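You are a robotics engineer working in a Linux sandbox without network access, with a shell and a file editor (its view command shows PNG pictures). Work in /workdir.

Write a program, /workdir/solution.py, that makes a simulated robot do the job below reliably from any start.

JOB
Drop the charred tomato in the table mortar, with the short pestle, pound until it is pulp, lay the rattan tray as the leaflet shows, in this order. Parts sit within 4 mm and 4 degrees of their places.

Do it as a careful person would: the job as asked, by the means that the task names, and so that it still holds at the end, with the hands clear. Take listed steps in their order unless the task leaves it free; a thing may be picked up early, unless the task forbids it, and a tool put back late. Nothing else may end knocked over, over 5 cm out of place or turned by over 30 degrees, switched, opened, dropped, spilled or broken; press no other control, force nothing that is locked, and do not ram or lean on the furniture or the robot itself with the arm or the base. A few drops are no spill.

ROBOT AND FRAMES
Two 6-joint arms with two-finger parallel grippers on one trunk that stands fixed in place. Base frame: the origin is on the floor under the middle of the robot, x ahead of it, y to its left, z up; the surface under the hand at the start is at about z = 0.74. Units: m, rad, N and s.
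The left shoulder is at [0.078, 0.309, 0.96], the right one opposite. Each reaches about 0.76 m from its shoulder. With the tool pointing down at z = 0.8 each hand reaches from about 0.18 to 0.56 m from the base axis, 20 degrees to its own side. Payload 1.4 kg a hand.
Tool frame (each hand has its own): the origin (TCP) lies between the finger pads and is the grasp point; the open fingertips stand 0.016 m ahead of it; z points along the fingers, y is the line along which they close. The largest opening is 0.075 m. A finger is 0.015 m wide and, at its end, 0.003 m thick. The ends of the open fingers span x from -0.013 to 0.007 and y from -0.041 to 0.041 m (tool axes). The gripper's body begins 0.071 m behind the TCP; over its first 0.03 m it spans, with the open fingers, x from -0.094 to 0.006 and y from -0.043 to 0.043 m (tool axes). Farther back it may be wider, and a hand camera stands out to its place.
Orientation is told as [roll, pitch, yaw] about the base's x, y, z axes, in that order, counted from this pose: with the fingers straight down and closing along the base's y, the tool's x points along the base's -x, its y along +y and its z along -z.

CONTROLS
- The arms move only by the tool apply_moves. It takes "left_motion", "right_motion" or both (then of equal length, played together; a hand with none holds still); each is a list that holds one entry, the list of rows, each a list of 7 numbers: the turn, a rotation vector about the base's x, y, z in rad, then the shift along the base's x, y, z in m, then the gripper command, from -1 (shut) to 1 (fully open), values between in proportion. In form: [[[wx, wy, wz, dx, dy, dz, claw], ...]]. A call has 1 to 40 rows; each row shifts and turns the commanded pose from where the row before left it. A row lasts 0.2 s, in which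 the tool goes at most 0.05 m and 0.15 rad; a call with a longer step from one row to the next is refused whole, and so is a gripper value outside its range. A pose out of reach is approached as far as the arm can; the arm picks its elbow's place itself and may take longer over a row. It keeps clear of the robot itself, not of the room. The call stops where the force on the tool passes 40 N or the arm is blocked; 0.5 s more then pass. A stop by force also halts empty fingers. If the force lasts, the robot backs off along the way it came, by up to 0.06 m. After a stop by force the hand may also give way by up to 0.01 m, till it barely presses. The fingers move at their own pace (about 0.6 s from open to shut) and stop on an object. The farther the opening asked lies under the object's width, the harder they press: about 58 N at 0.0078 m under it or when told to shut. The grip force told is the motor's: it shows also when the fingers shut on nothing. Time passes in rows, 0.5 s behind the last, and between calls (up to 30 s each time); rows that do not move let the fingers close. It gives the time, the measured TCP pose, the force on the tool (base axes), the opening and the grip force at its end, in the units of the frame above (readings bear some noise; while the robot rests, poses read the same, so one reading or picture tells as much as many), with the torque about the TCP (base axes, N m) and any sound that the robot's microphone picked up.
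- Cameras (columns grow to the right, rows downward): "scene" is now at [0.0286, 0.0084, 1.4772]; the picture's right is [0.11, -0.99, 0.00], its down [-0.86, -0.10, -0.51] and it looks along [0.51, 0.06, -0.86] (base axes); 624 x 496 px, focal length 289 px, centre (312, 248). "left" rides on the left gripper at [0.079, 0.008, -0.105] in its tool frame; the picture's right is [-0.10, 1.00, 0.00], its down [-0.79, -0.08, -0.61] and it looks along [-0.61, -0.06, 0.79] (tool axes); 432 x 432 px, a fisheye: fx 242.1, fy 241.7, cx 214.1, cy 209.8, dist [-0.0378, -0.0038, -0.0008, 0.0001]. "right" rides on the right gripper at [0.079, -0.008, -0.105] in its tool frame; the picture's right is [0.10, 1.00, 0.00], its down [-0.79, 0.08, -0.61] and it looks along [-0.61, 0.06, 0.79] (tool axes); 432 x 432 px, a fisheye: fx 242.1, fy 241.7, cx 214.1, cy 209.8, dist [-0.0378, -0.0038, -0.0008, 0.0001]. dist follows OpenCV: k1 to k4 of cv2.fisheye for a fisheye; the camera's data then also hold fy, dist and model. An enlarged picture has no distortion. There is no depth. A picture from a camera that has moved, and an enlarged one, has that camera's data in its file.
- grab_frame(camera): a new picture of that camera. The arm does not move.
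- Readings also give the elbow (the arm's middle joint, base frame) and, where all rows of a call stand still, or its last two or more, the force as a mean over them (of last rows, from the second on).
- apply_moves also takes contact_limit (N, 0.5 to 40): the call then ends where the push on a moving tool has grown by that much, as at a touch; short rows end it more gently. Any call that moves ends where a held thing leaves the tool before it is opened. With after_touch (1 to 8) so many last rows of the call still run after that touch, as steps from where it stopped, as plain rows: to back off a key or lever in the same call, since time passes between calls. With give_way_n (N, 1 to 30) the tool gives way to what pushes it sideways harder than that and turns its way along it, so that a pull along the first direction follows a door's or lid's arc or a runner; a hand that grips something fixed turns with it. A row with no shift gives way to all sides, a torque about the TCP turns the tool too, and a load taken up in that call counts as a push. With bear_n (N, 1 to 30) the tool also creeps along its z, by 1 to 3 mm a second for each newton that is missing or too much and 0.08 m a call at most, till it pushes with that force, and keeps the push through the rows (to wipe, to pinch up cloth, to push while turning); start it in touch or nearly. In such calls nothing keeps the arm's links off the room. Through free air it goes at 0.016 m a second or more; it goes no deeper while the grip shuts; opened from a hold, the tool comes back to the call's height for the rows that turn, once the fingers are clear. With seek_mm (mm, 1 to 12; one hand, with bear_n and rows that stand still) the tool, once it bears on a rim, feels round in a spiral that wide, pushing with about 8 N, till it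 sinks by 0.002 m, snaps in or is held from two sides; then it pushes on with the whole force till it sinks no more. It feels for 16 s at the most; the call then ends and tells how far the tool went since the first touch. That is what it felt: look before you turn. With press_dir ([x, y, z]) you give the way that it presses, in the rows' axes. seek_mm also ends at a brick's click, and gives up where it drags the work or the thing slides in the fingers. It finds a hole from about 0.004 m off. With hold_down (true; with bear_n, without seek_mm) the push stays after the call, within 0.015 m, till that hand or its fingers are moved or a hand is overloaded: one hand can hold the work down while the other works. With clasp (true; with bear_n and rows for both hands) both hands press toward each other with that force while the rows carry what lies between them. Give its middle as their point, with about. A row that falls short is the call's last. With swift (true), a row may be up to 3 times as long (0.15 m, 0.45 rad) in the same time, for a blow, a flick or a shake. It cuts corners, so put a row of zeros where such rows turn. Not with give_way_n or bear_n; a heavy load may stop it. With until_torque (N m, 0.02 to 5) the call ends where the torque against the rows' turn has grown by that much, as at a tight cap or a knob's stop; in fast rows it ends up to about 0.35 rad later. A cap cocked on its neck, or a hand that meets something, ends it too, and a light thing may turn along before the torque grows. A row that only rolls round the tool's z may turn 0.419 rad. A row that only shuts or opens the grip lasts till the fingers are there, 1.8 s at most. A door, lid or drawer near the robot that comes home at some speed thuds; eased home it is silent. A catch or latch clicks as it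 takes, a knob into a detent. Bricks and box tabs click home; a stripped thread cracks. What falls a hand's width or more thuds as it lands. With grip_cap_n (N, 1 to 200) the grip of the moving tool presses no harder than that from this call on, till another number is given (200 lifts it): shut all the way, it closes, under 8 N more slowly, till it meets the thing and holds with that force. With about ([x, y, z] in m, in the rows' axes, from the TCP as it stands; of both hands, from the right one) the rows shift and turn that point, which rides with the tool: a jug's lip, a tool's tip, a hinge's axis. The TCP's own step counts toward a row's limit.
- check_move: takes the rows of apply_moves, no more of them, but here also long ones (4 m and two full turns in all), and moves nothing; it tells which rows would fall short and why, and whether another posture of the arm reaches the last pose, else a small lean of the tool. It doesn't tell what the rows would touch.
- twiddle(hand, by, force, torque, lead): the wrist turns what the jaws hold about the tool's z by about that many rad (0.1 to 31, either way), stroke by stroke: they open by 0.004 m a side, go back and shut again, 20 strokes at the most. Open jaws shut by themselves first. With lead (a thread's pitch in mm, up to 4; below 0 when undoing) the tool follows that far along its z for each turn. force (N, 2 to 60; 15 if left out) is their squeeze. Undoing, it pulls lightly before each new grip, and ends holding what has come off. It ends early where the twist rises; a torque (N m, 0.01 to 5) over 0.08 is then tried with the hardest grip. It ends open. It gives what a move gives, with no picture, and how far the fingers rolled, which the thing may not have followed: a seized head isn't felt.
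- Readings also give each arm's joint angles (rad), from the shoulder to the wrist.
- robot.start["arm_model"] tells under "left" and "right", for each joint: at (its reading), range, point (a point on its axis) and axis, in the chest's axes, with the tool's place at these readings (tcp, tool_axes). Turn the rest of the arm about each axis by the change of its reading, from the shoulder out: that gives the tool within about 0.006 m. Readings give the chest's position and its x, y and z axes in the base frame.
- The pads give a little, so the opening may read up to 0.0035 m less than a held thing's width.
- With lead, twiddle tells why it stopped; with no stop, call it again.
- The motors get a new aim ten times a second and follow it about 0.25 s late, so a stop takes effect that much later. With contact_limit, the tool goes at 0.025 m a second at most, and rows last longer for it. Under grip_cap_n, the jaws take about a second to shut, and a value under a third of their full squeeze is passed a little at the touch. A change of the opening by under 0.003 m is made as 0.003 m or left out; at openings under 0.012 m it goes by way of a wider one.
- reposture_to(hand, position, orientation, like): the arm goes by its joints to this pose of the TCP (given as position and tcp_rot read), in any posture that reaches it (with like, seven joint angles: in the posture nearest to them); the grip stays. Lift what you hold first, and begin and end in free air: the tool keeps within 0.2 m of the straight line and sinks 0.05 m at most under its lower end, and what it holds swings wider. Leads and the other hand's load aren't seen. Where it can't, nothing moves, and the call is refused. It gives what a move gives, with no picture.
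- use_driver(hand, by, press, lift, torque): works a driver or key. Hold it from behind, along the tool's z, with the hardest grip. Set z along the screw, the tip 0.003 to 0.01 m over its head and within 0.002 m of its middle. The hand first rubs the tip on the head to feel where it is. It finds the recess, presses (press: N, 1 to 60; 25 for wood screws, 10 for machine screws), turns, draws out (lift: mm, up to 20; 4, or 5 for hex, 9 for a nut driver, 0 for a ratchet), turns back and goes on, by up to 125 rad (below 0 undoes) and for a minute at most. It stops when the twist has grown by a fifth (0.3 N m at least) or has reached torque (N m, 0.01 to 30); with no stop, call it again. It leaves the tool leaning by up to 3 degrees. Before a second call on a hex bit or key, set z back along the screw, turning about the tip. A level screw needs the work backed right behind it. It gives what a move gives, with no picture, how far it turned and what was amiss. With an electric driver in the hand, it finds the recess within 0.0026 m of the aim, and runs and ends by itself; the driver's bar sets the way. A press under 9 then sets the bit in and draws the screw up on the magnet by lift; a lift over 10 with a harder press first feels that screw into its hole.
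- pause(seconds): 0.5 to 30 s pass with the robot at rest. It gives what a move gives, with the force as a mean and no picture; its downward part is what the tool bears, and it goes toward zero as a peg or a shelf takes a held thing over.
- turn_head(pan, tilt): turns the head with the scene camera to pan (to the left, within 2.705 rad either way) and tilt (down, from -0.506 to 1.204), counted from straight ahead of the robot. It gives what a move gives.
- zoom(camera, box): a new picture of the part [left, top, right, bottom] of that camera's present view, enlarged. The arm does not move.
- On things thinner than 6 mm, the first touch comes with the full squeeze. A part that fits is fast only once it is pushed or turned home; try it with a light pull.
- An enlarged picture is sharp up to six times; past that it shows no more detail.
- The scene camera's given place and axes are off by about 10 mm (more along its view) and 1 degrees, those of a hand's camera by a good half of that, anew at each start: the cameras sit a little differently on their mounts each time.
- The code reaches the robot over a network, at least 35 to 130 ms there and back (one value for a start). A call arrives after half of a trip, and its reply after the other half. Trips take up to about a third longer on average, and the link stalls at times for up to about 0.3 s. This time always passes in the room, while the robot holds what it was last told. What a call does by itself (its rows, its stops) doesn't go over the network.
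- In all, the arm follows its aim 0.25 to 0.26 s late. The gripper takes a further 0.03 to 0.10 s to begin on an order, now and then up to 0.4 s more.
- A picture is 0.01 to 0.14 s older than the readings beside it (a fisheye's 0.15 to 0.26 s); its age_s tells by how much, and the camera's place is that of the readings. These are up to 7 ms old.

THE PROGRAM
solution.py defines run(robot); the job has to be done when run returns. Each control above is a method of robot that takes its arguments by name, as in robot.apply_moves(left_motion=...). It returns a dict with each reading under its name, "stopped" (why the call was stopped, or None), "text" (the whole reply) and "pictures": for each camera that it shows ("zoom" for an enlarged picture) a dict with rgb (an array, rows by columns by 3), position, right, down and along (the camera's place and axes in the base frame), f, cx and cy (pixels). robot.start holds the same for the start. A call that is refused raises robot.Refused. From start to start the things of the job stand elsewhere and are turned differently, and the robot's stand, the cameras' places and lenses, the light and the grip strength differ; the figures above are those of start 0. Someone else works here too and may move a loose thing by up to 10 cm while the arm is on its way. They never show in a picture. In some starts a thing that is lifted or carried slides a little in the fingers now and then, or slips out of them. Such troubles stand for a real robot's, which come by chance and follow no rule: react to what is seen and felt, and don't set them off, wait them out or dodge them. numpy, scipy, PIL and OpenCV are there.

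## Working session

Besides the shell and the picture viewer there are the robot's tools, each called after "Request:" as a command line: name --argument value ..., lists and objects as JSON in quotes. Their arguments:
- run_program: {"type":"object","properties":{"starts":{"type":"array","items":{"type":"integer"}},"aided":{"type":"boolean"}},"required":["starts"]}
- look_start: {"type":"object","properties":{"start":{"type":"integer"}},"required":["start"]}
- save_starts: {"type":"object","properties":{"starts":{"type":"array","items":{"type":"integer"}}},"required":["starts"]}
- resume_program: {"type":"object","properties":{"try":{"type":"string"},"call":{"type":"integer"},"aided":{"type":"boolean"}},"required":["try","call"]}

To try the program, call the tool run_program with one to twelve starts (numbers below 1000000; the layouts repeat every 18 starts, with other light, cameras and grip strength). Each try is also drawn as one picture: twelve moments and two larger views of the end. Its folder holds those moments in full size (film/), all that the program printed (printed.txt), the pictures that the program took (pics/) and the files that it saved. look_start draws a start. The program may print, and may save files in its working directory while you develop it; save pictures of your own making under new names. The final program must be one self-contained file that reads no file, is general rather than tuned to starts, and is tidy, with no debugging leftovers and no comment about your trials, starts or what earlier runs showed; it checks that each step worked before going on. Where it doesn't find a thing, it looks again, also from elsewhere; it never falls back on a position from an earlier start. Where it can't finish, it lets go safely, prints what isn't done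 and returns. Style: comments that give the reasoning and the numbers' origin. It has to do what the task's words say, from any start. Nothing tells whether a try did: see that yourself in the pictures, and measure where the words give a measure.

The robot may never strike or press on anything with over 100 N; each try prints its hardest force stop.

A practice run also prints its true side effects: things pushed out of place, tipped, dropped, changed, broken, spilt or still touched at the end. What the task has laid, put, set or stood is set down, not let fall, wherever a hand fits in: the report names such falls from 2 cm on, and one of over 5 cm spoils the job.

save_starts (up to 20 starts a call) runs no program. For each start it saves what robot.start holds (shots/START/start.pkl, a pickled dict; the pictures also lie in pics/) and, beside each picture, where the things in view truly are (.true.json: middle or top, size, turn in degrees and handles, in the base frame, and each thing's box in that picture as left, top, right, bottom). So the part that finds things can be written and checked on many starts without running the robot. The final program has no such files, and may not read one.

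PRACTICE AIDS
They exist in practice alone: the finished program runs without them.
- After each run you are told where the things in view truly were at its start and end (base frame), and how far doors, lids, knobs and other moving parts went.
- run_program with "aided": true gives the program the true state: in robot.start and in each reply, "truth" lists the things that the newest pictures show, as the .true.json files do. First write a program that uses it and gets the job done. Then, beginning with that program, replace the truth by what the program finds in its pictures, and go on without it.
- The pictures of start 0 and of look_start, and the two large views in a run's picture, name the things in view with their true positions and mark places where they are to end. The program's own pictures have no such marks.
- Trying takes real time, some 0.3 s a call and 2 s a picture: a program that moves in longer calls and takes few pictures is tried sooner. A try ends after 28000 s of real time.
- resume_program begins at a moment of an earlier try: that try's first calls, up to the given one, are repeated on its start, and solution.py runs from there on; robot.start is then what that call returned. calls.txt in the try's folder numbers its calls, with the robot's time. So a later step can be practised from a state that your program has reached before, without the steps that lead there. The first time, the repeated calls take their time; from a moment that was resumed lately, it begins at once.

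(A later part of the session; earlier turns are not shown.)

```bash
cd /workdir/dev/src; cat 40_fit* 50_table*
```

```text
# ---------------------------------------------------------------------------------------------
# Fitting outlines and the weave
# ---------------------------------------------------------------------------------------------

EDGE_WEIGHTS = np.float32([0.7, 2.5, 1.5])  # hue counts most, since shadows have edges too


def doubt(across, up, lean=1e-5, yaw=1e-5):
    """Standard deviations of a pose, in the base's axes."""
    return np.array([across, across, up, lean, lean, yaw])


KNOWN = doubt(0.8 * MM, 0.5 * MM)  # a part as the scene camera has measured it
STANDING = doubt(0.02, 0.01 * MM)  # upright on a known floor, anywhere near
LOOSE = doubt(0.02, 0.01, 0.15)    # it may also lean or sit high


def visible_outline(view, thing, others=()):
    """The outline's points that nothing hides, their pixels, and the normals in the picture."""
    points, tangents, outward = thing.outline(view.p)
    pixels = view.project(points)
    normals = unit(view.project(points + 1e-5 * tangents) - pixels)[:, ::-1] * [-1, 1]
    normals *= np.sign(((view.project(points + 1e-5 * outward) - pixels) * normals).sum(1))[:, None]
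    seen = view.shows(pixels)
    blockers = [thing] + [t for t in others if t is not thing]
    way = first_hit(blockers, view.p, view.rays((pixels + 1.5 * normals)[seen]))
    seen[seen] = way > norm(points[seen] - view.p) - 6 * MM
    return points[seen], pixels[seen], normals[seen]


def find_edges(view, kind, pixels, normals, reach):
    """The offset along each normal to the material's edge, and whether there is one."""
    steps = np.arange(-reach - 2, reach + 2.01, 0.5)
    sideways = np.arange(-2, 3)[:, None, None] * normals[:, ::-1] * [-1, 1]
    places = (pixels + sideways)[:, :, None] + normals[:, None] * steps[:, None]
    tone, rgb = sample(view.tones, places).mean(0), sample(view.rgb, places).mean(0)
    steps = steps[4:-4]
    inside, outside = (tone[:, :-8] + tone[:, 2:-6]) / 2, (tone[:, 8:] + tone[:, 6:-2]) / 2
    strength = norm((inside - outside) * EDGE_WEIGHTS)
    strength /= 1 + (hue_gap(tone[:, :-8], kind) / 0.2) ** 2
    best = (strength * np.exp(-0.5 * (steps / reach) ** 2)).argmax(1)
    # Logarithms would drag a blurred edge to its dark side, so it is centred on plain values.
    weight = norm(rgb[:, 2:-6] - rgb[:, 6:-2]) ** 3 * (abs(steps - steps[best, None]) < 1.6)
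    offsets = (weight * steps).sum(1) / (weight.sum(1) + 1e-9)
    return offsets, strength[np.arange(len(best)), best] > 0.1


def support(view, thing, others=()):
    """The share of the thing's visible outline that the picture bears out."""
    points, pixels, normals = visible_outline(view, thing, others)
    if len(points) < 10:
        return 0.0
    # The tomato is no true solid of revolution: its radius varies by 2.5 mm either way.
    slack = (3 if thing.kind == "tomato" else 0.4) * MM
    allowed = 0.7 + slack * view.focal[0] / norm(thing.middle - view.p)
    offsets, found = find_edges(view, thing.kind, pixels, normals, np.ceil(allowed + 2))
    return np.mean(found & (abs(offsets) < allowed))


def cover(view, thing, others=()):
    """The share of the thing's visible surface that has its material's hue."""
    points = thing.p + thing.shape.skin(150) @ thing.axes.T
    points += 0.15 * (thing.middle - points)
    pixels, rays = view.project(points), unit(points - view.p)
    hidden = first_hit([t for t in others if t is not thing], view.p, rays)
    seen = view.shows(pixels) & (thing.hit(view.p, rays) < hidden)
    matching = hue_gap(sample(view.tones, pixels[seen]), thing.kind) == 0
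    return matching.sum() / max(seen.sum(), 10)


def likeness(view, thing, others=()):
    """From 0 to 1.  Up to half of the tomato's skin is charred and has no telling hue."""
    coloured = 0.5 if thing.kind == "tomato" else 0.9
    return min(support(view, thing, others), cover(view, thing, others) / coloured)


def fit(views, doubts, others=(), reaches=(6, 3, 2), camera=None, marks=None):
    """Shifts things, and the camera if wanted, till the outlines lie on the pictures' edges.

    views share one camera pose.  doubts maps each thing to how well its pose is known.  others
    only hide.  camera is (pivot, doubt).  marks are (points, pixels) known in the first view.
    Returns the covariance of the camera's shift and turn about the pivot.
    """
    pivot, camera_doubt = camera or (views[0].p, doubt(1e-6, 1e-6, 1e-6, 1e-6))
    prior = np.concatenate([camera_doubt, *doubts.values()]) ** -2.0
    total, information = np.zeros(len(prior)), np.diag(prior)

    def equations(pull, points, k=None, thing=None):
        rows = np.zeros((len(points), len(prior)))
        rows[:, :6] = -np.hstack([pull, np.cross(points - pivot, pull)])
        if thing is not None:
            rows[:, 6 * k:6 * k + 6] = np.hstack([pull, np.cross(points - thing.hinge, pull)])
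        return rows

    for reach in reaches:
        rows, gaps, weights = [], [], []
        for view in views:
            for k, thing in enumerate(doubts, 1):
                points, pixels, normals = visible_outline(view, thing, {*doubts, *others})
                if len(points) == 0:
                    continue
                offsets, found = find_edges(view, thing.kind, pixels, normals, reach)
                pull = (normals[:, None] @ view.slopes(points))[:, 0]
                rows.append(equations(pull, points, k, thing))
                gaps.append(offsets)
                # Points nearer together than 5 pixels share their errors.
                spacing = thing.shape.step * view.focal[0] / norm(points - view.p)
                weights.append(found * np.minimum(1, spacing / 5))
        if marks is not None:
            points, pixels = marks
            rows.append(equations(views[0].slopes(points).reshape(-1, 3), points.repeat(2, 0)))
            gaps.append((pixels - views[0].project(points)).ravel())
            weights.append(np.full(pixels.size, 2.0))
        if not rows:
            break
        rows, gaps, weights = np.vstack(rows), np.concatenate(gaps), np.concatenate(weights)
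        step = np.zeros(len(prior))
        # Edges that disagree with the rest lose their weight by and by.
        for scale in np.array([4, 1, 0.5, 0.3, 0.3, 0.3]) * reach:
            weighted = rows.T * (weights / 0.5 ** 2 / (1 + ((gaps - rows @ step) / scale) ** 2))
            information = weighted @ rows + np.diag(prior)
            step = np.linalg.solve(information, weighted @ gaps - prior * total)
        total += step
        for view in views:
            view.p = pivot + step[:3] + rot(step[3:6]) @ (view.p - pivot)
            view.axes = rot(step[3:6]) @ view.axes
        for thing, change in zip(doubts, step[6:].reshape(-1, 6)):
            thing.p = thing.hinge + change[:3] + rot(change[3:]) @ (thing.p - thing.hinge)
            thing.axes = rot(change[3:]) @ thing.axes
    return np.linalg.inv(information)[:6, :6]


def likely_places(view, kind, feet, others=(), axes=np.eye(3), count=6):
    """Of the candidate foot positions, those where colour and edges best suggest such a thing."""
    shape = SHAPES[kind]
    matching = (hue_gap(view.tones, kind) == 0) * view.open
    feet = feet[view.shows(view.project(feet + axes[:, 2] * shape.height / 2))]
    skin = shape.skin(12)
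    skin = (skin + 0.25 * (UP * shape.height / 2 - skin)) @ axes.T
    colour = sample(matching, view.project(feet[:, None] + skin)).mean(1)
    feet, colour = feet[colour > 0.3], colour[colour > 0.3]
    for other in others:
        apart = other.distance(feet[:, None] + skin).min(1) > -MM
        feet, colour = feet[apart], colour[apart]
    smooth = cv2.GaussianBlur(view.tones * EDGE_WEIGHTS, (0, 0), 1.5)
    score = np.zeros(len(feet))
    # An outline hardly changes within 6 cm, so one serves for all candidates in such a cell.
    cells = np.floor(feet[:, :2] / 0.06) @ [1, 1000]
    for cell in np.unique(cells):
        group = np.flatnonzero(cells == cell)
        thing = Thing(kind, feet[group].mean(0), axes)
        points, _, normals = visible_outline(view, thing)
        every = len(points) // 50 + 1
        pixels, normals = view.project(feet[group, None] + points[::every] - thing.p), normals[::every]
        contrast = norm(sample(smooth, pixels - 2 * normals) - sample(smooth, pixels + 2 * normals))
        score[group] = np.minimum(contrast, 0.5).sum(1) / max(len(normals), 20) * colour[group]
    places = []
    while len(places) < count and score.max(initial=0) > 0:
        places.append(feet[score.argmax()])
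        score[norm(feet - places[-1]) < 0.6 * shape.radius] = 0
    return places


def candidates(view, kind, feet, others=(), pose_doubt=STANDING, axes=np.eye(3), count=5):
    """Things of this kind fitted at the likeliest of the feet.  Most of them won't be real."""
    things = [Thing(kind, p, axes) for p in likely_places(view, kind, feet, others, axes, count)]
    for thing in things:
        fit([view], {thing: pose_doubt}, others)
    return things


class Weave:
    """The rattan tray's floor seen from above: a pattern in which a camera can place itself."""
    GRAIN, PATCH, HALF = 0.7 * MM, 13, 290  # a pixel; half a patch and half the map in pixels

    def __init__(self, view, tray):
        across = np.arange(-self.HALF, self.HALF) * self.GRAIN
        self.floor = (tray.p + lattice(across, across, [TRAY_FLOOR])).reshape(len(across), -1, 3)
        self.pattern = self.flatten(view)
        spots = lattice(*[np.arange(-200, 201, 20)] * 2)
        self.spots = spots[norm(spots) * self.GRAIN < 0.145] + self.HALF

    def flatten(self, view):
        """The floor as a map.  Only fine detail is kept, which light and shadow leave alone."""
        grey = np.log(sample(view.rgb[..., :2].mean(2), view.project(self.floor)) + 10)
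        return cv2.GaussianBlur(grey, (0, 0), 0.9) - cv2.GaussianBlur(grey, (0, 0), 4)

    def marks(self, view, things, reach):
        """Points of the floor and their pixels, looked for within reach; None if too few."""
        reach, half = int(reach / self.GRAIN), self.PATCH
        corners = self.spots[:, None] + lattice([-half, half], [-half, half])
        corners = self.floor[corners[..., 0], corners[..., 1]].reshape(-1, 3)
        way = first_hit(things, view.p, unit(corners - view.p))
        seen = view.shows(view.project(corners)) & (way > norm(corners - view.p) - 0.01)
        spots = self.spots[seen.reshape(-1, 4).all(1)]
        if len(spots) < 10:
            return None
        pattern, pairs = self.flatten(view), []

        def window(image, spot, size):
            return image[spot[0] - size:spot[0] + size + 1, spot[1] - size:spot[1] + size + 1]

        for spot in spots:
            match = cv2.matchTemplate(window(pattern, spot, half + reach),
                                      window(self.pattern, spot, half), cv2.TM_CCOEFF_NORMED)
            i, j = np.unravel_index(match.argmax(), match.shape)
            if match[i, j] > 0.55 and 0 < min(i, j) and max(i, j) < 2 * reach:
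                peak = [k + (a - c) / (2 * (a - 2 * b + c) - 1e-9) for k, (a, b, c) in
                        ((i, match[i - 1:i + 2, j]), (j, match[i, j - 1:j + 2]))]
                point = self.floor[tuple(spot)]
                pairs.append((point, point + np.r_[np.subtract(peak, reach), 0] * self.GRAIN))
        if len(pairs) < 10:
            return None
        points, found = np.array(pairs).transpose(1, 0, 2)
        # The weave nearly repeats, so only matches that agree on one plane are kept.
        agree = cv2.findHomography(points[:, :2], found[:, :2], cv2.RANSAC, MM)[1][:, 0] > 0
        return (points[agree], view.project(found[agree])) if agree.sum() >= 10 else None


# ---------------------------------------------------------------------------------------------
# The table as the scene camera sees it
# ---------------------------------------------------------------------------------------------

# The tray's outer rings, three of each, as measured in its picture: distance from the middle,
# first direction, and the radius of the ring's top.
RINGS = {"basket": (0.113, 0.0, 0.0425), "aubergine": (0.118, np.pi / 3, 0.0235)}
# What there is to find.  Tall things come first, so that what they hide is allowed for.
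STOCK = {"mortar": 1, "cup": 1, "pestle": 1, "basket": 3, "lid": 3, "rice ball": 3,
         "tomato": 1, "aubergine": 3}


class Table:
    def __init__(self, robot):
        self.robot = robot
        self.cast = colour_cast(robot.start["pictures"]["scene"]["rgb"])
        self.camera = View(robot.start["pictures"]["scene"], self.cast)
        self.things, self.mats, self.stock = [], [], dict(STOCK)
        self.tray, self.weave, self.lost = Thing("tray", [0, 0, TABLE]), None, []

    def all(self, kind):
        return [t for t in self.things if t.kind == kind]

    def picture(self, middle=None, radius=None):
        """The whole view, or an enlargement of a ball round middle, with the fitted camera pose."""
        if middle is None:
            picture = self.robot.grab_frame(camera="scene")["pictures"]["scene"]
        else:
            half = radius * self.camera.focal[0] / ((middle - self.camera.p) @ self.camera.axes[:, 2])
            limit = np.array(self.camera.open.shape[::-1]) - half
            centre = self.camera.project(middle).clip(half, limit)
            box = np.r_[centre - half, centre + half].tolist()
            picture = self.robot.zoom(camera="scene", box=box)["pictures"]["zoom"]
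        view = View(picture, self.cast)
        view.p, view.axes = self.camera.p, self.camera.axes
        return view

    def places(self, kind):
        """Where things of this kind belong, the farthest first, so that none is in another's way."""
        vessel, height = SEATS[kind]
        offsets = ring_middles(kind) if kind in RINGS else [np.zeros(3)]
        places = [Place(t, offset + height * UP) for t in self.all(vessel) for offset in offsets]
        return sorted(places, key=lambda place: -place.p[0])

    def inside_mats(self, points):
        """How far within a mat's edge the points lie."""
        return np.max([np.full(points.shape[:-1], -1.0)]
                      + [depth_within(mat, points) for mat in self.mats], axis=0)

    def ground(self, points):
        """The points dropped onto the table, a mat or the tray."""
        z = TABLE + MAT_FLOOR * (self.inside_mats(points) > 0)
        on_tray = norm(points[..., :2] - self.tray.p[:2]) < self.tray.shape.radius - 0.012
        return np.insert(points[..., :2], 2, np.where(on_tray, TABLE + TRAY_FLOOR, z), axis=-1)

    def find_tray(self):
        """Finds the tray and the mats in the whole view, and returns an enlargement of the tray."""
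        feet = lattice(np.arange(0.2, 0.8, 0.008), np.arange(-0.4, 0.4, 0.008), [TABLE])
        for _ in range(3):
            whole = self.picture()
            found = candidates(whole, "tray", feet, pose_doubt=doubt(0.03, 0.03))
            tray = max(found, key=lambda t: likeness(whole, t), default=None)
            if found and likeness(whole, tray) > 0.45:
                break
        else:
            raise Setback("the rattan tray is not to be seen")
        self.tray.p = whole.on_level(whole.project(tray.p), TABLE)
        green = (hue_gap(whole.tones, "mat") == 0).astype(np.uint8)
        green = cv2.morphologyEx(green, cv2.MORPH_CLOSE, np.ones((3, 3), np.uint8))
        self.mats = []
        for contour in cv2.findContours(green, cv2.RETR_EXTERNAL, cv2.CHAIN_APPROX_NONE)[0]:
            edge = whole.on_level(contour[:, 0], TABLE + 1.5 * MAT_FLOOR)
            box = cv2.minAreaRect(edge[:, :2].astype(np.float32))
            if min(box[1]) > 0.18 and norm(box[0] - tray.p[:2]) < 0.55:
                self.mats.append(cv2.convexHull(cv2.boxPoints(box))[:, 0].astype(float))
        return self.tray_picture()

    def read_tray(self, view):
        """Takes the weave, and the tray's turn from its rings, which are redder than the floor."""
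        def redness(yaw):
            return sample(red, view.project(self.tray.p + rings @ turn("z", -yaw))).mean()

        circle = heading(np.linspace(0, 2 * np.pi, 60, endpoint=False))
        rings = np.array([ring_middles(kind)[:, None] + ring[2] * circle + (TRAY_FLOOR + 3 * MM) * UP
                          for kind, ring in RINGS.items()])
        red = cv2.GaussianBlur(view.tones[..., 1].clip(0.28, 0.42), (0, 0), 1.5)
        rough = max(np.radians(np.arange(-60, 60)), key=redness)
        self.tray.axes = turn("z", max(rough + np.radians(np.arange(-1, 1, 0.1)), key=redness))
        self.weave = Weave(view, self.tray)

    def feet(self, view, kind):
        """Where in this view a thing of this kind could stand, on a 4 mm grid."""
        feet = self.tray.p + lattice(np.arange(-0.35, 0.3, 0.004), np.arange(-0.7, 0.7, 0.004), [0])
        feet = self.ground(feet[view.shows(view.project(feet + 0.03 * UP))])
        for place in self.places(kind) if kind in SEATS else ():
            feet[norm((feet - place.p)[:, :2]) < 0.015, 2] = place.p[2]
        return feet

    def missing(self):
        return [kind for kind, count in self.stock.items() if len(self.all(kind)) < count]

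    def search(self, views):
        for kind in self.missing():
            found = [(view, thing) for view in views
                     for thing in candidates(view, kind, self.feet(view, kind), self.things)]
            while found and kind in self.missing():
                view, best = max(found, key=lambda pair: likeness(*pair, self.things))
                if likeness(view, best, self.things) < 0.6:
                    break
                self.enter(best)
                found = [(v, t) for v, t in found if norm(t.p - best.p) > 1.5 * t.shape.radius]

    def enter(self, found):
        """Lists a thing.  If one like it was lost, it is that one, which plans may refer to."""
        thing = min((t for t in self.lost if t.kind == found.kind),
                    key=lambda t: norm(t.p - found.p), default=found)
        thing.p, thing.axes = found.p, found.axes
        self.things.append(thing)
        self.lost = [t for t in self.lost if t is not thing]

    def lose(self, thing):
        self.things.remove(thing)
        self.lost.append(thing)

    def tray_picture(self):
        return self.picture(self.tray.p + 0.085 * UP, 0.18)

    def mat_pictures(self):
        return [self.picture(np.r_[mat.mean(0), TABLE + 0.03], 0.19) for mat in self.mats]

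    def survey(self):
        """The first look: finds everything, and the scene camera's own errors.

        The parts are of known size and stand level, so what they seem to lean or float is the
        camera's error.  The tray tells it roughly, all parts together finely.
        """
        views, self.things = [self.find_tray()], [self.tray]
        for reaches in ((12, 6, 3, 2), (2, 2)):
            fit(views, {t: STANDING for t in self.things if t.kind != "tomato"}, reaches=reaches,
                camera=(self.tray.p, doubt(1e-6, 0.02, 0.02)))
            self.camera.p, self.camera.axes = views[0].p, views[0].axes
            if len(views) == 1:
                views = [self.find_tray()] + self.mat_pictures()
                fit(views[:1], {self.tray: STANDING})
                self.search(views[1:])
        self.read_tray(views[0])

    def review(self, held=()):
        """Measures every part again, and looks for those that are no longer where they were."""
        view = self.tray_picture()
        marks = self.weave.marks(view, self.things, 3 * MM)
        if marks is None or np.median(norm(view.project(marks[0]) - marks[1])) > 0.6:
            view = self.find_tray()
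            fit([view], {self.tray: STANDING})
            self.read_tray(view)
        views = [view] + self.mat_pictures()
        for thing in [t for t in self.things[1:] if t not in held]:
            view = max(views, key=lambda v: len(visible_outline(v, thing)[0]))
            if not view.shows(view.project(thing.middle)):
                view = self.picture(thing.middle, 0.15)
                views.append(view)
            shown = [len(visible_outline(view, thing, others)[0]) for others in (self.things, ())]
            if shown[0] < 15:
                continue
            seen, others = thing.copy(), [t for t in self.things if t is not thing]
            fit([view], {seen: doubt(3 * MM, 0.01 * MM)}, others, (5, 3, 2))
            if likeness(view, seen, others) > 0.45:
                thing.p = seen.p
            elif shown[0] > 0.7 * shown[1] or cover(view, thing, others) < 0.5:
                self.lose(thing)
        self.search(views)
        for side in (1, -1):
            if self.missing():
                self.search([self.picture(self.tray.p + [-0.03, 0.35 * side, 0], 0.3)])


def ring_middles(kind):
    distance, first, _ = RINGS[kind]
    return distance * heading(first + np.arange(3) * 2 * np.pi / 3)


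def depth_within(polygon, points):
    """How far the points lie inside a convex polygon whose corners run anticlockwise."""
    inward = unit(np.roll(polygon, -1, 0) - polygon)[:, ::-1] * [-1, 1]
    return (points[..., :2] @ inward.T - (polygon * inward).sum(1)).min(-1)
```

```bash
cd /workdir/dev/src; cat 60_* 70_*
```

```text
# ---------------------------------------------------------------------------------------------
# The gripper, in the tool frame: from its stated sizes and its outline in the hand camera.
# Tables are in mm, and a finger's y counts from its pad outward.
# ---------------------------------------------------------------------------------------------

FULL_OPENING = 0.075
FINGER_SKYLINE = MM * np.array([(-55.7, 2.5, -40), (-7.4, -0.7, 13.1), (4.2, 0.1, 16.7),
                                (6.3, 3.0, 15.2), (4.8, 3.4, 7.9), (6, 13.7, -30)])
FINGER_HULL = MM * np.array([(7, 0, 14), (7, 4, 14), (2, 0, 17), (2, 4, 17), (-7, 0, 14),
                             (-55, 0, -38), (-80, 0, -72), (7, 0, -72), (7, 21, -72),
                             (3, 19, -35), (-30, 30, -50), (-30, 32, -72), (-10, 32, -90)])
PALM = MM * np.array([-50, 0, -35])  # the camera sees only the gripper's body below this point


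def gripper_spheres(opening):
    """Spheres that fill the gripper: centres, radii, and the room that each should be given."""
    spheres = []
    for z in (14.5, 10, 5, 0, -6, -13, -21, -30, -42, -58):
        radius = np.interp(z, [-45, -30, 8, 16], [22, 13.7, 3.4, 3]) / 2
        back = np.interp(z, [-71, -40, 13], [-85, -56, -7.4])
        y = opening / MM / 2 + radius
        spheres += [(x, side * y, z, radius, 2 + radius / 3) for side in (1, -1)
                    for x in np.linspace(back + radius, 6 - radius, 4)]
    spheres += [(x, y, -87, 18, 7) for x in (-78, -44, -10) for y in (-32, 0, 32)]    # palm
    spheres += [(-44, 0, -125, 34, 7), (-44, 0, -170, 45, 7)]                         # motor, wrist
    spheres += [(15, 0, -135, 15, 7), (50, 0, -128, 15, 7), (88, 0, -117, 25, 7)]     # camera
    spheres = np.array(spheres) * MM
    return spheres[:, :3], spheres[:, 3], spheres[:, 4]


def gaps(points, things):
    """How far each point is from the table and the things."""
    gap = points[..., 2] - TABLE - MAT_FLOOR
    flat = points.reshape(-1, 3)
    low, high = flat.min(0), flat.max(0)
    for thing in things:
        if norm(thing.middle - thing.middle.clip(low, high)) < thing.size + 0.06:
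            gap = np.minimum(gap, thing.distance(points))
    return gap


def carried_along(points, p, axes):
    """Points of the tool frame at each of the tool's poses."""
    return p[..., None, :] + points @ np.swapaxes(axes, -1, -2)


def mask_gripper(view, opening):
    """Strikes the gripper from a view that is posed in the tool frame."""
    for side in (1, -1):
        corners = (FINGER_HULL + [0, opening / 2, 0]) * [1, side, 1]
        hull = cv2.convexHull(np.round(view.project(corners)).astype(np.int32))
        cv2.fillPoly(view.open, [hull], 0)
        cv2.polylines(view.open, [hull], True, 0, 9)
    view.open[int(view.project(PALM)[1]):] = 0


def find_mount(views, opening):
    """Where the camera sits on the tool, from the dark fingers' edges in its pictures.

    The views are posed at the nominal mount.  Their mean blurs away what is behind the fingers.
    """
    view = views[0]
    light = cv2.GaussianBlur(np.mean([v.rgb.max(2) for v in views], 0), (0, 0), 0.6)
    along = np.r_[np.linspace(0.05, 0.95, 14), 1.5, 2.4, 2.5, 2.6, 3.5, np.linspace(4.05, 4.95, 14)]
    sides = np.diff(FINGER_SKYLINE, axis=0)[along.astype(int)]
    points = FINGER_SKYLINE[along.astype(int)] + sides * (along % 1)[:, None] + [0, opening / 2, 0]
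    points, sides = np.vstack([points, points * [1, -1, 1]]), np.vstack([sides, sides * [-1, 1, -1]])
    normals = unit(view.project(points + 1e-3 * sides) - view.project(points))[:, ::-1] * [1, -1]

    slope = np.dstack(np.gradient(cv2.GaussianBlur(np.log(light + 10), (0, 0), 1.5))[::-1])
    shifts = MM * lattice(np.arange(-16, 17), np.arange(-16, 17), np.arange(-33, 34, 3)) @ view.axes.T
    rise = (sample(slope, view.project(points - shifts[:, None])) * normals).sum(2)
    start, axes = view.p, view.axes
    spread = np.array([0.006, 0.006, 0.006, 0.007, 0.007, 0.007])

    def pixels(change):
        view.p, view.axes = start + change[:3], rot(change[3:]) @ axes
        return view.project(points)

    def misfit(change, edges):
        off = ((pixels(change) - edges) * normals).sum(1) / 0.3
        return np.r_[np.sign(off) * np.sqrt(2 * np.log1p(off ** 2 / 2)), change / spread]

    change = np.r_[shifts[rise.clip(-0.02, 0.06).sum(1).argmax()], 0, 0, 0]
    for reach in (5, 3, 2):
        steps, at = np.arange(-reach - 1, reach + 1.01, 0.25), pixels(change)
        levels = sample(light, at[:, None] + normals[:, None] * steps[:, None])
        jump, steps = levels[:, 8:] - levels[:, :-8], steps[4:-4]
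        best = steps[(jump / (levels[:, :-8] + 10)).argmax(1)]
        weight = np.maximum(jump, 0) ** 3 * (abs(steps - best[:, None]) < 1.6) + 1e-9
        edges = at + normals * (weight @ steps / weight.sum(1))[:, None]
        change = least_squares(misfit, change, x_scale=spread, args=(edges,)).x
    pixels(change)
    return view.p, view.axes


# ---------------------------------------------------------------------------------------------
# An arm: where its tool truly is, and how to get it somewhere
# ---------------------------------------------------------------------------------------------

# What lies between the readings and the true pose: the joints' zeros (6), their give per N m
# (6), shift and tilt of the shoulder (6), shift and turn of the tool (6).  Usual value and spread.
USUAL_ERRORS = np.r_[np.zeros(6), 0, 0.0007, 0.001, 0.003, 0, 0, np.zeros(12)]
ERROR_SPREAD = np.r_[[0.04] * 6, [0.001] * 6, [0.015] * 3, [0.012] * 3, [0.002] * 3, [0.007] * 3]
PLAY = doubt(0.8 * MM, 0.8 * MM, 0.003, 0.003)  # backlash, which no fixed model explains
ROW_SHIFT, ROW_TURN = 0.04, 0.13                # under the limits of 0.05 m and 0.15 rad a row


class Arm:
    def __init__(self, robot, table, hand):
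        self.robot, self.table, self.hand = robot, table, hand
        self.reading = robot.start
        self.aim = p, axes = self.read_pose()
        self.opening = FULL_OPENING
        picture = robot.start["pictures"][hand]
        self.cast = colour_cast(picture["rgb"])
        view = View(picture, self.cast)
        self.mount = (view.p - p) @ axes, axes.T @ view.axes
        self.errors, self.sightings = USUAL_ERRORS, []
        self.leftover = np.zeros(3), np.eye(3)  # of the last sighting, beyond the model
        self.load = self.hold = None            # the thing held, and its pose in the tool frame

    # --- where the tool is ---

    def read(self, name):
        return np.array(self.reading[f"{self.hand}_{name}"])

    def read_pose(self):
        roll, pitch, yaw = self.read("tcp_rot")
        return self.read("position"), turn("z", yaw) @ turn("y", pitch) @ turn("x", roll) @ DOWN

    def joints(self):
        return inverse(self.hand, *self.read_pose())

    def modelled_pose(self, q, errors):
        zeros, give, stand, tool = errors.reshape(4, 6)
        p, axes = forward(self.hand, q + zeros + give * gravity_torque(self.hand, q))[:2]
        p = p + apply(axes, tool[:3]) - shoulder(self.hand)
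        return (shoulder(self.hand) + stand[:3] + apply(rot(stand[3:]), p),
                rot(stand[3:]) @ axes @ rot(tool[3:]))

    def pose(self):
        """The tool's true position and axes."""
        p, axes = self.modelled_pose(self.joints(), self.errors)
        return p + self.leftover[0], self.leftover[1] @ axes

    def solve(self, p, axes):
        """The joint readings at which the tool truly has this pose."""
        zeros, give, stand, tool = self.errors.reshape(4, 6)
        axes = rot(-stand[3:]) @ self.leftover[1].T @ axes @ rot(-tool[3:])
        p = apply(rot(-stand[3:]), p - self.leftover[0] - stand[:3] - shoulder(self.hand))
        q = inverse(self.hand, p + shoulder(self.hand) - apply(axes, tool[:3]), axes) - zeros
        return q - give * gravity_torque(self.hand, q)

    def obstacles(self):
        return [t for t in self.table.things if t is not self.load]

    def take_up(self, thing):
        p, axes = self.pose()
        self.load, self.hold = thing, Thing(thing.kind, (thing.p - p) @ axes, axes.T @ thing.axes)

    def holds_load(self):
        return self.load is not None and self.read("grip_width") > 0.3 * GRASPS[self.load.kind].width

    def follow_load(self):
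        if self.load is not None:
            p, axes = self.pose()
            self.load.p, self.load.axes = p + axes @ self.hold.p, axes @ self.hold.axes

    # --- looking ---

    def picture(self):
        """A hand picture, posed in the tool frame."""
        view = View(self.robot.grab_frame(camera=self.hand)["pictures"][self.hand], self.cast)
        view.p, view.axes = self.mount
        return view

    def locate(self, view, q, reach):
        """Finds the tool's true pose in its picture, within reach of the expected one."""
        def tool_pose():
            seen = view.axes @ self.mount[1].T
            return view.p - seen @ self.mount[0], seen

        p, axes = self.modelled_pose(q, self.errors)
        p, axes = p + self.leftover[0], self.leftover[1] @ axes
        view.p, view.axes = p + axes @ self.mount[0], axes @ self.mount[1]
        marks = self.table.weave.marks(view, self.table.things, reach)
        if marks is not None:
            fit([view], {}, reaches=(20, 6, 3), camera=(p, doubt(reach, reach, 5 * reach, 5 * reach)),
                marks=marks)
            marks = self.table.weave.marks(view, self.table.things, 3 * MM)
        if marks is None and reach > 0.02:
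            return False
        nearby = {t.copy(): KNOWN for t in self.obstacles()
                  if t.kind != "tomato" and norm(t.middle - view.p) < 0.35 + t.size}
        hiding = [t for t in self.table.things if t is self.load or t.kind == "tomato"]
        spread = fit([view], nearby, hiding, (12, 6, 3, 2) if marks is None else (4, 2),
                     (tool_pose()[0], doubt(3 * MM, 3 * MM, 0.012, 0.012)), marks)
        p, axes = tool_pose()
        # The mortar's weight bends the arm in a way that the model leaves out.
        if self.load is None or self.load.kind != "mortar":
            weight = np.linalg.inv(np.linalg.cholesky(spread + np.diag(PLAY ** 2)))
            self.sightings.append((q, p, axes, weight))
            self.refit()
        modelled = self.modelled_pose(q, self.errors)
        self.leftover = p - modelled[0], axes @ modelled[1].T
        self.follow_load()
        return True

    def refit(self):
        q, seen_p, seen_axes, weights = map(np.array, zip(*self.sightings))

        def misfit(errors):
            p, axes = self.modelled_pose(q, errors)
            twist = np.cross(axes, seen_axes, axis=1).sum(2) / 2
            off = apply(weights, np.hstack([seen_p - p, twist])).ravel()
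            return np.r_[off / (1 + (off / 3) ** 2) ** 0.25, (errors - USUAL_ERRORS) / ERROR_SPREAD]

        self.errors = least_squares(misfit, self.errors, x_scale=ERROR_SPREAD, ftol=1e-4).x

    def look(self):
        """Takes a hand picture, and from it the pose of the tool and of what it holds."""
        view = self.picture()
        mask_gripper(view, self.read("grip_width"))
        if self.load is not None:
            lean = 0.02 if self.load.kind in ROUND else 0.1
            # It may have slid; if the wide search explains the picture no better, it has not.
            fits = [self.hold.copy(), self.hold.copy()]
            for held, reaches in zip(fits, ((3, 2), (16, 10, 6, 3, 2))):
                held.in_tool_frame = True
                fit([view], {held: doubt(3 * MM, 3 * MM, lean, lean)}, reaches=reaches)
            self.hold = fits[int(support(view, fits[1]) > support(view, fits[0]) + 0.03)]
            self.follow_load()
        self.locate(view, self.joints(), 0.012)
        return view

    def calibrate(self):
        """Looks at the weave from several sides, high enough for the readings' errors not to matter."""
        tray, shots = self.table.tray.p, []
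        toward = np.arctan2(*(tray - shoulder(self.hand))[1::-1])
        for back, swing, tilt in ((0.05, 0, 0.25), (0.09, 0.9, 0.3), (0.12, 0, 0.55), (0.09, -0.7, 0.3)):
            axes = tool_axes(toward + swing, tilt)
            self.travel(self.within_reach(tray + 0.22 * UP - back * heading(toward), axes), axes)
            shots.append((self.picture(), self.joints()))
        self.mount = find_mount([view for view, _ in shots], self.read("grip_width"))
        for view, q in shots:
            view.p, view.axes = self.mount
            mask_gripper(view, self.read("grip_width"))
            self.locate(view, q, 0.05)
        if len(self.sightings) < 3:
            raise Setback(f"the {self.hand} hand's camera does not find the tray's weave")

    # --- moving ---

    def play(self, rows, **options):
        """Runs rows of (turn, shift) at the present opening."""
        claw = 2 * self.opening / FULL_OPENING - 1
        for first in range(0, len(rows), 40):
            motion = [[*map(float, row), float(claw)] for row in rows[first:first + 40]]
            self.reading = self.robot.apply_moves(**{f"{self.hand}_motion": [motion]}, **options)
            for row in motion:
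                self.aim = self.aim[0] + row[3:6], rot(row[:3]) @ self.aim[1]
            self.follow_load()
            # After a stop or a shortfall the robot counts on from where the tool has got to.
            if self.reading["stopped"] or "out of reach" in self.reading["text"]:
                self.aim = self.read_pose()
            if self.reading["stopped"]:
                raise Setback(f"the {self.hand} arm was stopped: {self.reading['stopped']}")

    def follow(self, path, rest=1, **options):
        """Aims the joints along a path, in rows that are short enough."""
        rows, (p, axes) = [], self.aim
        for next_p, next_axes in zip(*forward(self.hand, path)[:2]):
            step = np.r_[rotvec(next_axes @ axes.T), next_p - p]
            parts = int(max(norm(step[:3]) / 0.148, norm(step[3:]) / 0.049)) + 1
            rows += [step / parts] * parts
            p, axes = next_p, next_axes
        self.play(rows + [np.zeros(6)] * rest, **options)

    def grip(self, opening, rows=3, **options):
        self.opening = opening
        self.play([np.zeros(6)] * rows, **options)

    def within_reach(self, p, axes):
        """The positions, each drawn toward the shoulder as far as the joints need."""
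        inward = unit((shoulder(self.hand) - p) * [1, 1, 0])
        options = p + np.multiply.outer(np.arange(0, 0.2, 0.002), inward)
        reached = joint_room(self.solve(options, axes)) > 0
        return p + 0.002 * reached.argmax(0)[..., None] * inward

    def route(self, start, goal):
        """Joint path up, across and down, at the lowest height that leaves good room."""
        centres, radii, _ = gripper_spheres(max(self.opening, self.read("grip_width")))
        if self.load is not None:
            skin = self.hold.p + self.hold.shape.skin(200) @ self.hold.axes.T
            centres, radii = np.vstack([centres, skin]), np.r_[radii, np.zeros(len(skin))]
        best, least = None, np.inf
        for height in np.arange(min(start[0][2], goal[0][2], 1.05), 1.06, 0.015):
            raised = [(np.r_[p[:2], max(p[2], height)], axes) for p, axes in (start, goal)]
            corners = [start, *raised, goal]
            legs = [leg(a, b, ROW_SHIFT) for a, b in zip(corners, corners[1:])]
            p, axes = (np.concatenate(part) for part in zip(*legs))
            p = self.within_reach(p, axes)
            path = self.solve(p, axes)
            swept = carried_along(centres, p, axes)
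            swept = np.concatenate([swept[1:] * k + swept[:-1] * (1 - k) for k in (1 / 3, 2 / 3, 1)]
                                   + [swept[:1]])
            room = (gaps(swept, self.obstacles()) - radii).min(1)
            cost = (np.maximum(0, 1 - room / 0.03) ** 2).sum() + 10 * height
            if joint_room(path).min() > -0.02 and room.min() > 0 and cost < least:
                best, least = path, cost
        if best is None:
            raise Setback(f"the {self.hand} arm has no clear way")
        return best

    def travel(self, p, axes, **options):
        self.follow(self.route(self.pose(), (p, axes)), rest=2, **options)

    def glide(self, p, axes, pace=0.015, **options):
        """A straight move, aimed beyond the goal by as much as the joints now trail their aim."""
        trail = inverse(self.hand, *self.aim) - self.joints()
        self.follow(self.solve(*leg(self.pose(), (p, axes), pace)) + trail, **options)

    def settle(self, p, axes, tolerance, point=np.zeros(3)):
        """Nudges the aim till a point of the tool frame is where this pose would have it."""
        for _ in range(8):
            now_p, now_axes = self.pose()
            off = p + axes @ point - now_p - now_axes @ point
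            if norm(off[:2]) < tolerance and abs(off[2]) < 2 * tolerance:
                return
            twist = 0.5 * rotvec(axes @ now_axes.T)
            self.play([np.r_[twist, off - np.cross(twist, now_axes @ point)], np.zeros(6)])

    def rest_pose(self):
        """Beside the shoulder, out of the scene camera's view of the table; a load stays upright."""
        azimuth = 0.4 * SIDE[self.hand]
        axes = tool_axes(azimuth, 0.25) if self.load is None else swung(self.pose()[1], azimuth)
        return np.array([0.25, 0.46 * SIDE[self.hand], 1.03 if self.load is None else 0.98]), axes

    def park(self):
        if norm(self.pose()[0] - self.rest_pose()[0]) > 0.04:
            self.travel(*self.rest_pose())


def azimuth_of(axes):
    return np.arctan2(-axes[0, 1], axes[1, 1])


def swung(axes, azimuth):
    """The tool's axes turned about the vertical to this azimuth."""
    return turn("z", azimuth - azimuth_of(axes)) @ axes


def leg(start, goal, pace):
    """Poses along a straight line, eased at both ends, with steps of at most pace.

    The turn about the vertical goes by the front, as the wrist must, even if that is longer.
    """
    swing = azimuth_of(goal[1]) - azimuth_of(start[1])
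    rest = rotvec(turn("z", -swing) @ goal[1] @ start[1].T)
    steps = max(norm(goal[0] - start[0]) / pace, np.hypot(swing, norm(rest)) / ROW_TURN)
    speeds = np.r_[0.4, np.ones(int(steps + 0.2)), 0.4] if steps > 0.01 else np.ones(1)
    shares = np.cumsum(speeds) / speeds.sum()
    return (start[0] + shares[:, None] * (goal[0] - start[0]),
            np.array([turn("z", s * swing) @ rot(s * rest) @ start[1] for s in shares]))
```

```bash
cd /workdir/dev/src; cat 80_* 90_*
```

```text
# ---------------------------------------------------------------------------------------------
# Picking and placing
# ---------------------------------------------------------------------------------------------

class Grasp:
    """How a part is held.  Given in mm, N and degrees."""

    def __init__(self, height, ahead, width, force, tilt, entry, wall=0, flare=0):
        self.height = height * MM   # of the gripped point over the part's foot
        self.pad = np.array([-3, 0, ahead]) * MM    # where that point lies between the fingers
        self.width = width * MM     # of the part there
        self.force = force
        self.tilt = np.radians(tilt)    # of the tool, where reach leaves a choice
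        self.entry = entry * MM     # depth of the ring or vessel that the part goes into
        self.wall = wall * MM       # vessels too wide for the jaws are held by the wall, this far out
        self.flare = np.radians(flare)  # of that wall
        self.opening = self.width + 18 * MM


# Soft food dents from 7 N on, and the jaws overshoot a light squeeze a little.
GRASPS = {
    "tomato": Grasp(17, 5, 48, 5, 15, entry=66),
    "pestle": Grasp(108, 0, 23, 200, 10, entry=40),
    "mortar": Grasp(68, 0, 10, 200, 22, entry=8, wall=47.1, flare=16.7),
    "aubergine": Grasp(17, 6, 38, 15, 20, entry=5),
    "basket": Grasp(59, -1, 5, 25, 22, entry=5, wall=36.1),
    "rice ball": Grasp(24, 8, 54, 5, 15, entry=55),
    "lid": Grasp(47.5, 6, 19, 30, 20, entry=28),
}
ROUND = ("tomato", "aubergine", "rice ball")
TILTS = np.radians(np.arange(0, 64, 3))
SWINGS = np.radians(np.arange(-96, 97, 6))
STROKE = 0.07   # of a blow: half of it to gather speed, half through the tomato
HOVER = 0.012   # over the thing or its place, for the look before the last stretch


def stance_cost(arm, p, axes, opening, obstacles, rise):
    """What speaks against each tool pose and the way straight up from it; inf where it won't do."""
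    heights = np.linspace(0, rise, 3 if rise else 1)[:, None] * UP
    p, axes = p[..., None, :] + heights, axes[..., None, :, :]
    slack = joint_room(arm.solve(p, axes)).min(-1)
    cost, usable = np.full(slack.shape, np.inf), slack > 0.04
    if usable.any():
        centres, radii, wanted = gripper_spheres(opening)
        swept = carried_along(centres, p[usable], axes[usable])
        room = ((gaps(swept, obstacles) - radii) / wanted).min(1)
        tightest = np.array([room[:, wanted < 6 * MM].min(1), room[:, wanted > 6 * MM].min(1)])
        cost[usable] = np.where(tightest.min(0) > 0.3, (np.maximum(0, 2 - tightest) ** 2).sum(0), np.inf)
    return cost + np.maximum(0, 1 - slack / 0.25) ** 2


def bearing(arm, point):
    return np.arctan2(*(point - shoulder(arm.hand))[1::-1])


def grasp_poses(arm, kind, foot):
    """Tool poses that hold a part standing at foot: by tilt, by side of the wall, by swing."""
    grasp = GRASPS[kind]
    tilt, side, swing = np.meshgrid(TILTS, (1, -1) if grasp.wall else (0,), SWINGS, indexing="ij")
    azimuth = bearing(arm, foot) + swing
    axes = tool_axes(azimuth, tilt, -side * grasp.flare)
    spot = foot + grasp.height * UP + (side * grasp.wall)[..., None] * heading(azimuth + np.pi / 2)
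    return spot - apply(axes, grasp.pad), axes


def pick_rise(kind):
    """From the grip up to where the fingertips are clear of the part."""
    grasp = GRASPS[kind]
    return SHAPES[kind].height - grasp.height + 0.016 - grasp.pad[2] + HOVER


def release_opening(kind):
    """In a basket there is room only to ease the jaws off a rice ball."""
    return GRASPS[kind].width + (3 if kind == "rice ball" else 6 if kind == "tomato" else 12) * MM


def place_costs(arm, kind, p, axes, obstacles):
    """Costs of letting go in these poses, and how far over its seat the part must stay for the
    fingers to fit into the vessel."""
    entry, opening = GRASPS[kind].entry, release_opening(kind)
    gap = np.zeros(p.shape[:-1])
    if kind not in ("tomato", "rice ball"):
        return stance_cost(arm, p, axes, opening, obstacles, entry + HOVER) + 0.2 * SWINGS ** 2, gap
    way_in = stance_cost(arm, p + 0.04 * UP, axes, opening, obstacles, entry + HOVER - 0.04)
    best, going = np.full(gap.shape, np.inf), np.isfinite(way_in)
    for height in np.arange(0.039, 0, -0.003):
        cost = np.full(gap.shape, np.inf)
        cost[going] = stance_cost(arm, p[going] + height * UP, axes[going], opening, obstacles, 0)
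        cost += way_in + (height / 0.009) ** 2
        gap[cost < best] = height
        best, going = np.minimum(best, cost), np.isfinite(cost)
    return best + 0.2 * SWINGS ** 2, gap


def plan(arm, things, place):
    """The cheapest way to bring one of the things to place: (cost, thing, grasp pose).

    A part has to stand upright at both ends, so the tool has the same tilt at both.
    """
    kind, best = things[0].kind, (np.inf, None, None)
    grasp = GRASPS[kind]
    around = [t for t in arm.table.things if t not in things or norm(t.p - place) > t.size]
    placing = place_costs(arm, kind, *grasp_poses(arm, kind, place), around)[0].min(2, keepdims=True)
    for thing in things if np.isfinite(placing).any() else ():
        p, axes = grasp_poses(arm, kind, thing.p)
        p, axes = thing.p + (p - thing.p) @ upright(thing.axes[:, 2]), upright(thing.axes[:, 2]).T @ axes
        cost = stance_cost(arm, p, axes, grasp.opening, arm.table.things, pick_rise(kind))
        cost += placing + 0.2 * SWINGS ** 2 + 2 * (TILTS[:, None, None] - grasp.tilt) ** 2
        k = np.unravel_index(cost.argmin(), cost.shape)
        if cost[k] < best[0]:
            best = cost[k], thing, (p[k], axes[k])
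    return best


def upright(axis):
    """The least turn that sets this axis vertical."""
    return rot(unit(np.cross(axis, UP)) * np.arccos(np.clip(axis[2], -1, 1)))


def sight(arm, thing):
    """Looks for the thing where it is believed to be, and corrects that belief."""
    view = arm.look()
    others = [t for t in arm.table.things if t is not thing]
    if thing is None or (thing.kind == "tray" and arm.table.weave.marks(view, arm.table.things, 3 * MM)):
        return
    near = np.arange(-0.012, 0.0121, 0.002)
    found = candidates(view, thing.kind, thing.p + lattice(near, near, [0]), others,
                       doubt(0.01, 0.3 * MM, 0.005), thing.axes, count=1)
    found.append(thing.copy())
    fit([view], {found[-1]: doubt(3 * MM, 0.3 * MM, 0.005)}, others, (4, 2))
    seen = max(found, key=lambda t: likeness(view, t, others))
    if likeness(view, seen, others) < 0.45:
        raise Setback(f"the {thing.kind} is not where it was")
    if thing.kind != "tray":
        thing.p = np.r_[seen.p[:2], thing.p[2]]


def pick(arm, thing, pose):
    grasp = GRASPS[thing.kind]
    offset, axes = pose[0] - thing.p, pose[1]
    arm.opening = grasp.opening
    arm.travel(pose[0] + pick_rise(thing.kind) * UP, axes)
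    sight(arm, thing)
    arm.settle(thing.p + offset + pick_rise(thing.kind) * UP, axes, 2.5 * MM)
    arm.glide(thing.p + offset + MM * UP, axes)
    sight(arm, thing)
    arm.settle(thing.p + offset, axes, 0.8 * MM)
    arm.grip(0, rows=8, grip_cap_n=grasp.force)
    arm.take_up(thing)
    if not arm.holds_load() or arm.read("grip_width") > grasp.width + 8 * MM:
        raise Setback(f"the fingers missed the {thing.kind}")
    p, axes = arm.pose()
    arm.glide(p + pick_rise(thing.kind) * UP, axes)
    arm.look()


def holding_pose(arm, foot, axes):
    """The tool pose nearest to these axes at which the load stands upright at foot."""
    axes = upright(axes @ arm.hold.axes[:, 2]) @ axes
    return foot - axes @ arm.hold.p, axes


def placing_stance(arm, place):
    """The best tool axes for setting the load down as it now lies in the hand, and the gap left."""
    axes = swung(holding_pose(arm, place, arm.pose()[1])[1], bearing(arm, place) + SWINGS)
    cost, gap = place_costs(arm, arm.load.kind, place - apply(axes, arm.hold.p), axes, arm.obstacles())
    if not np.isfinite(cost.min()):
        raise Setback(f"the {arm.load.kind} cannot be set down as it is held")
    return axes[cost.argmin()], gap[cost.argmin()]


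def put(arm, place, axes=None):
    """Sets the load down.  It is lined up just over the rim, so that the last stretch is short."""
    thing, entry, gap = arm.load, GRASPS[arm.load.kind].entry, 0
    if axes is None:
        axes, gap = placing_stance(arm, place.p)
    arm.travel(*holding_pose(arm, place.p + (entry + HOVER) * UP, axes))
    for attempt in range(4):
        sight(arm, place.vessel)
        if attempt and norm((thing.p - place.p)[:2]) < 1.2 * MM:
            break
        gate = holding_pose(arm, place.p + (entry + 4 * MM) * UP, axes)
        if not attempt:
            arm.glide(*gate)
        arm.settle(*gate, 0.7 * MM, arm.hold.p)
    arm.glide(*holding_pose(arm, place.p + gap * UP, axes), pace=0.008)
    let_go(arm)
    thing.p, thing.axes = np.r_[thing.p[:2], place.p[2]], np.eye(3)


def pound(arm, mortar):
    """Strikes till the pestle goes down to the middle of the floor, where the tomato was."""
    floor = Place(mortar, SEATS["tomato"][1] * UP)
    axes = placing_stance(arm, floor.p + 0.03 * UP)[0]
    arm.travel(*holding_pose(arm, mortar.p + (mortar.shape.height + HOVER) * UP, axes))
    for blow in range(24):
        if blow % 2 == 0:
            sight(arm, mortar)
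        raised = holding_pose(arm, floor.p + STROKE * UP, axes)
        arm.settle(*raised, 2 * MM, arm.hold.p)
        arm.play([np.r_[0, 0, 0, -STROKE * UP], np.zeros(6)], swift=True)
        left = arm.load.p - floor.p
        arm.follow(arm.solve(*leg(arm.pose(), (raised[0] + 3 * MM * UP, raised[1]), 0.03)))
        if left[2] < 7 * MM and norm(left[:2]) < 0.01:
            break
    arm.glide(*holding_pose(arm, mortar.p + (mortar.shape.height + HOVER) * UP, axes))


def let_go(arm):
    kind = arm.load.kind
    arm.load = arm.hold = None
    arm.grip(max(release_opening(kind), arm.read("grip_width") + 4 * MM), rows=4)
    p, axes = arm.pose()
    arm.glide(arm.within_reach(p + max(pick_rise(kind), GRASPS[kind].entry) * UP, axes), axes)


# ---------------------------------------------------------------------------------------------
# The job
# ---------------------------------------------------------------------------------------------

LEAFLET = ("mortar", "aubergine", "basket", "rice ball", "lid")  # its steps 2 to 6
CENTRED = 3.2 * MM  # the 4 mm asked for, less what the scene camera may be off


class Job:
    def __init__(self, robot):
        self.table = Table(robot)
        self.arms = [Arm(robot, self.table, hand) for hand in SIDE]

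    def prepare(self):
        for arm in self.arms:
            arm.park()
        self.table.survey()
        for arm in self.arms:
            arm.calibrate()
            arm.park()
        self.review()

    def review(self):
        """Clears the scene camera's view and looks.  The hands look for whatever it misses."""
        table = self.table
        for arm in self.arms:
            arm.park()
        table.review([arm.load for arm in self.arms])
        for spot in [np.r_[mat.mean(0), TABLE] for mat in table.mats] + [table.tray.p]:
            arm = min(self.arms, key=lambda a: norm(shoulder(a.hand) - spot))
            if table.missing() and arm.load is None:
                axes = tool_axes(bearing(arm, spot), 0.2)
                arm.travel(arm.within_reach(spot + [-0.02, 0, 0.22], axes), axes)
                table.search([arm.look()])
                arm.park()

    def waypoints(self, kind, place):
        """Free places where one arm can leave a thing for the other, the likeliest first."""
        table = self.table
        spots = table.ground(table.tray.p + lattice(np.arange(-0.3, 0.1, 0.015),
                                                    np.arange(-0.45, 0.45, 0.015), [0]))
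        # Between the mats there is sure to be table, but a mat's rim is no place to stand.
        between = cv2.convexHull(np.vstack(table.mats).astype(np.float32))[:, 0]
        radius = SHAPES[kind].radius
        free = (depth_within(between, spots) > radius) & (abs(table.inside_mats(spots)) > radius + 0.015)
        for thing in table.things:
            free &= norm((spots - thing.p)[:, :2]) > thing.shape.radius + radius + 0.015
        chosen = [ring for ring in table.places(kind) if kind in RINGS and norm(ring.p - place.p) > 0.01
                  and all(norm(ring.p - t.p) > 0.06 for t in table.things[1:])]
        for spot in sorted(spots[free], key=lambda p: max(norm(p - shoulder(hand)) for hand in SIDE)):
            if len(chosen) < 6 and all(norm(spot - other.p) > 0.06 for other in chosen):
                chosen.append(Place(None, spot))
        return chosen

    def moves(self, things, place):
        """The moves that bring one of the things to place: one, or two if it has to change hands."""
        options = []
        for arm in self.arms:
            cost, thing, _ = plan(arm, things, place.p)
            options.append((cost, [(arm, thing, place)]))
        if not np.isfinite(min(cost for cost, _ in options)):
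            for spot in self.waypoints(things[0].kind, place):
                for giver, taker in (self.arms, self.arms[::-1]):
                    cost, thing, _ = plan(giver, things, spot.p)
                    if thing is not None:
                        origin, thing.p = thing.p, spot.p
                        cost += plan(taker, [thing], place.p)[0]
                        thing.p = origin
                        options.append((cost, [(giver, thing, spot), (taker, thing, place)]))
        cost, moves = min(options, key=lambda option: option[0])
        if not np.isfinite(cost):
            raise Setback(f"no arm can bring a {things[0].kind} to its place")
        return moves

    def carry(self, things, place):
        for arm, thing, spot in self.moves(things, place):
            pose = plan(arm, [thing], spot.p)[2]
            if pose is None or thing in self.table.lost:
                raise Setback(f"the {thing.kind} cannot be taken over")
            pick(arm, thing, pose)
            self.persist(arm, put, spot)
            self.review()

    def persist(self, arm, action, *arguments):
        """Does something with the load.  If its goal has moved, looks for that and goes on."""
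        for _ in range(2):
            try:
                return action(arm, *arguments)
            except Setback as setback:
                if not arm.holds_load():
                    raise
                print(f"Looking again: {setback}.")
                self.review()
        return action(arm, *arguments)

    def recover(self):
        for arm in self.arms:
            if arm.load is not None:
                if arm.holds_load():
                    put(arm, self.waypoints(arm.load.kind, Place(None, np.zeros(3)))[0])
                else:
                    self.table.lose(arm.load)
                    let_go(arm)
        self.review()

    def attempt(self, step, *arguments, times):
        """Repeats a step till it reports that it is done."""
        for _ in range(times):
            try:
                if step(*arguments):
                    return True
            except Setback as setback:
                print(f"Trying again: {setback}.")
                self.recover()
        return False

    def lay(self, kind):
        """Brings one thing of this kind to a place that lacks one; True if none does."""
        allowed = 0.015 if kind in ("tomato", "pestle") else CENTRED
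        things, empty = self.table.all(kind), []
        for place in self.table.places(kind):
            seated = [t for t in things if norm(t.p - place.p) < allowed]
            things = [t for t in things if t not in seated]
            empty += [] if seated else [place]
        if not empty:
            return True
        if not things:
            raise Setback(f"no {kind} is to be seen")
        for place in empty:
            askew = [t for t in things if norm((t.p - place.p)[:2]) < 2 * t.shape.radius]
            if askew:
                return self.carry(askew, place)
        return self.carry(things, empty[0])

    def make_pulp(self):
        table = self.table
        pestle, mortar = table.all("pestle")[0], table.all("mortar")[0]
        for tomato in table.all("tomato"):
            table.lose(tomato)
        table.stock["tomato"] = 0
        above = mortar.p + 0.05 * UP
        arm = self.moves([pestle], Place(None, above))[0][0]
        pose = plan(arm, [pestle], above)[2]
        pick(arm, pestle, pose)
        self.persist(arm, pound, mortar)
        self.persist(arm, put, table.places("pestle")[0], pose[1])
        self.review()
        table.picture(mortar.middle, 0.08)
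        return True


def run(robot):
    job = Job(robot)
    job.prepare()
    job.attempt(job.lay, "tomato", times=5)
    job.attempt(job.make_pulp, times=3)
    for kind in LEAFLET:
        if not job.attempt(job.lay, kind, times=7):
            print("Not done:", kind)
```

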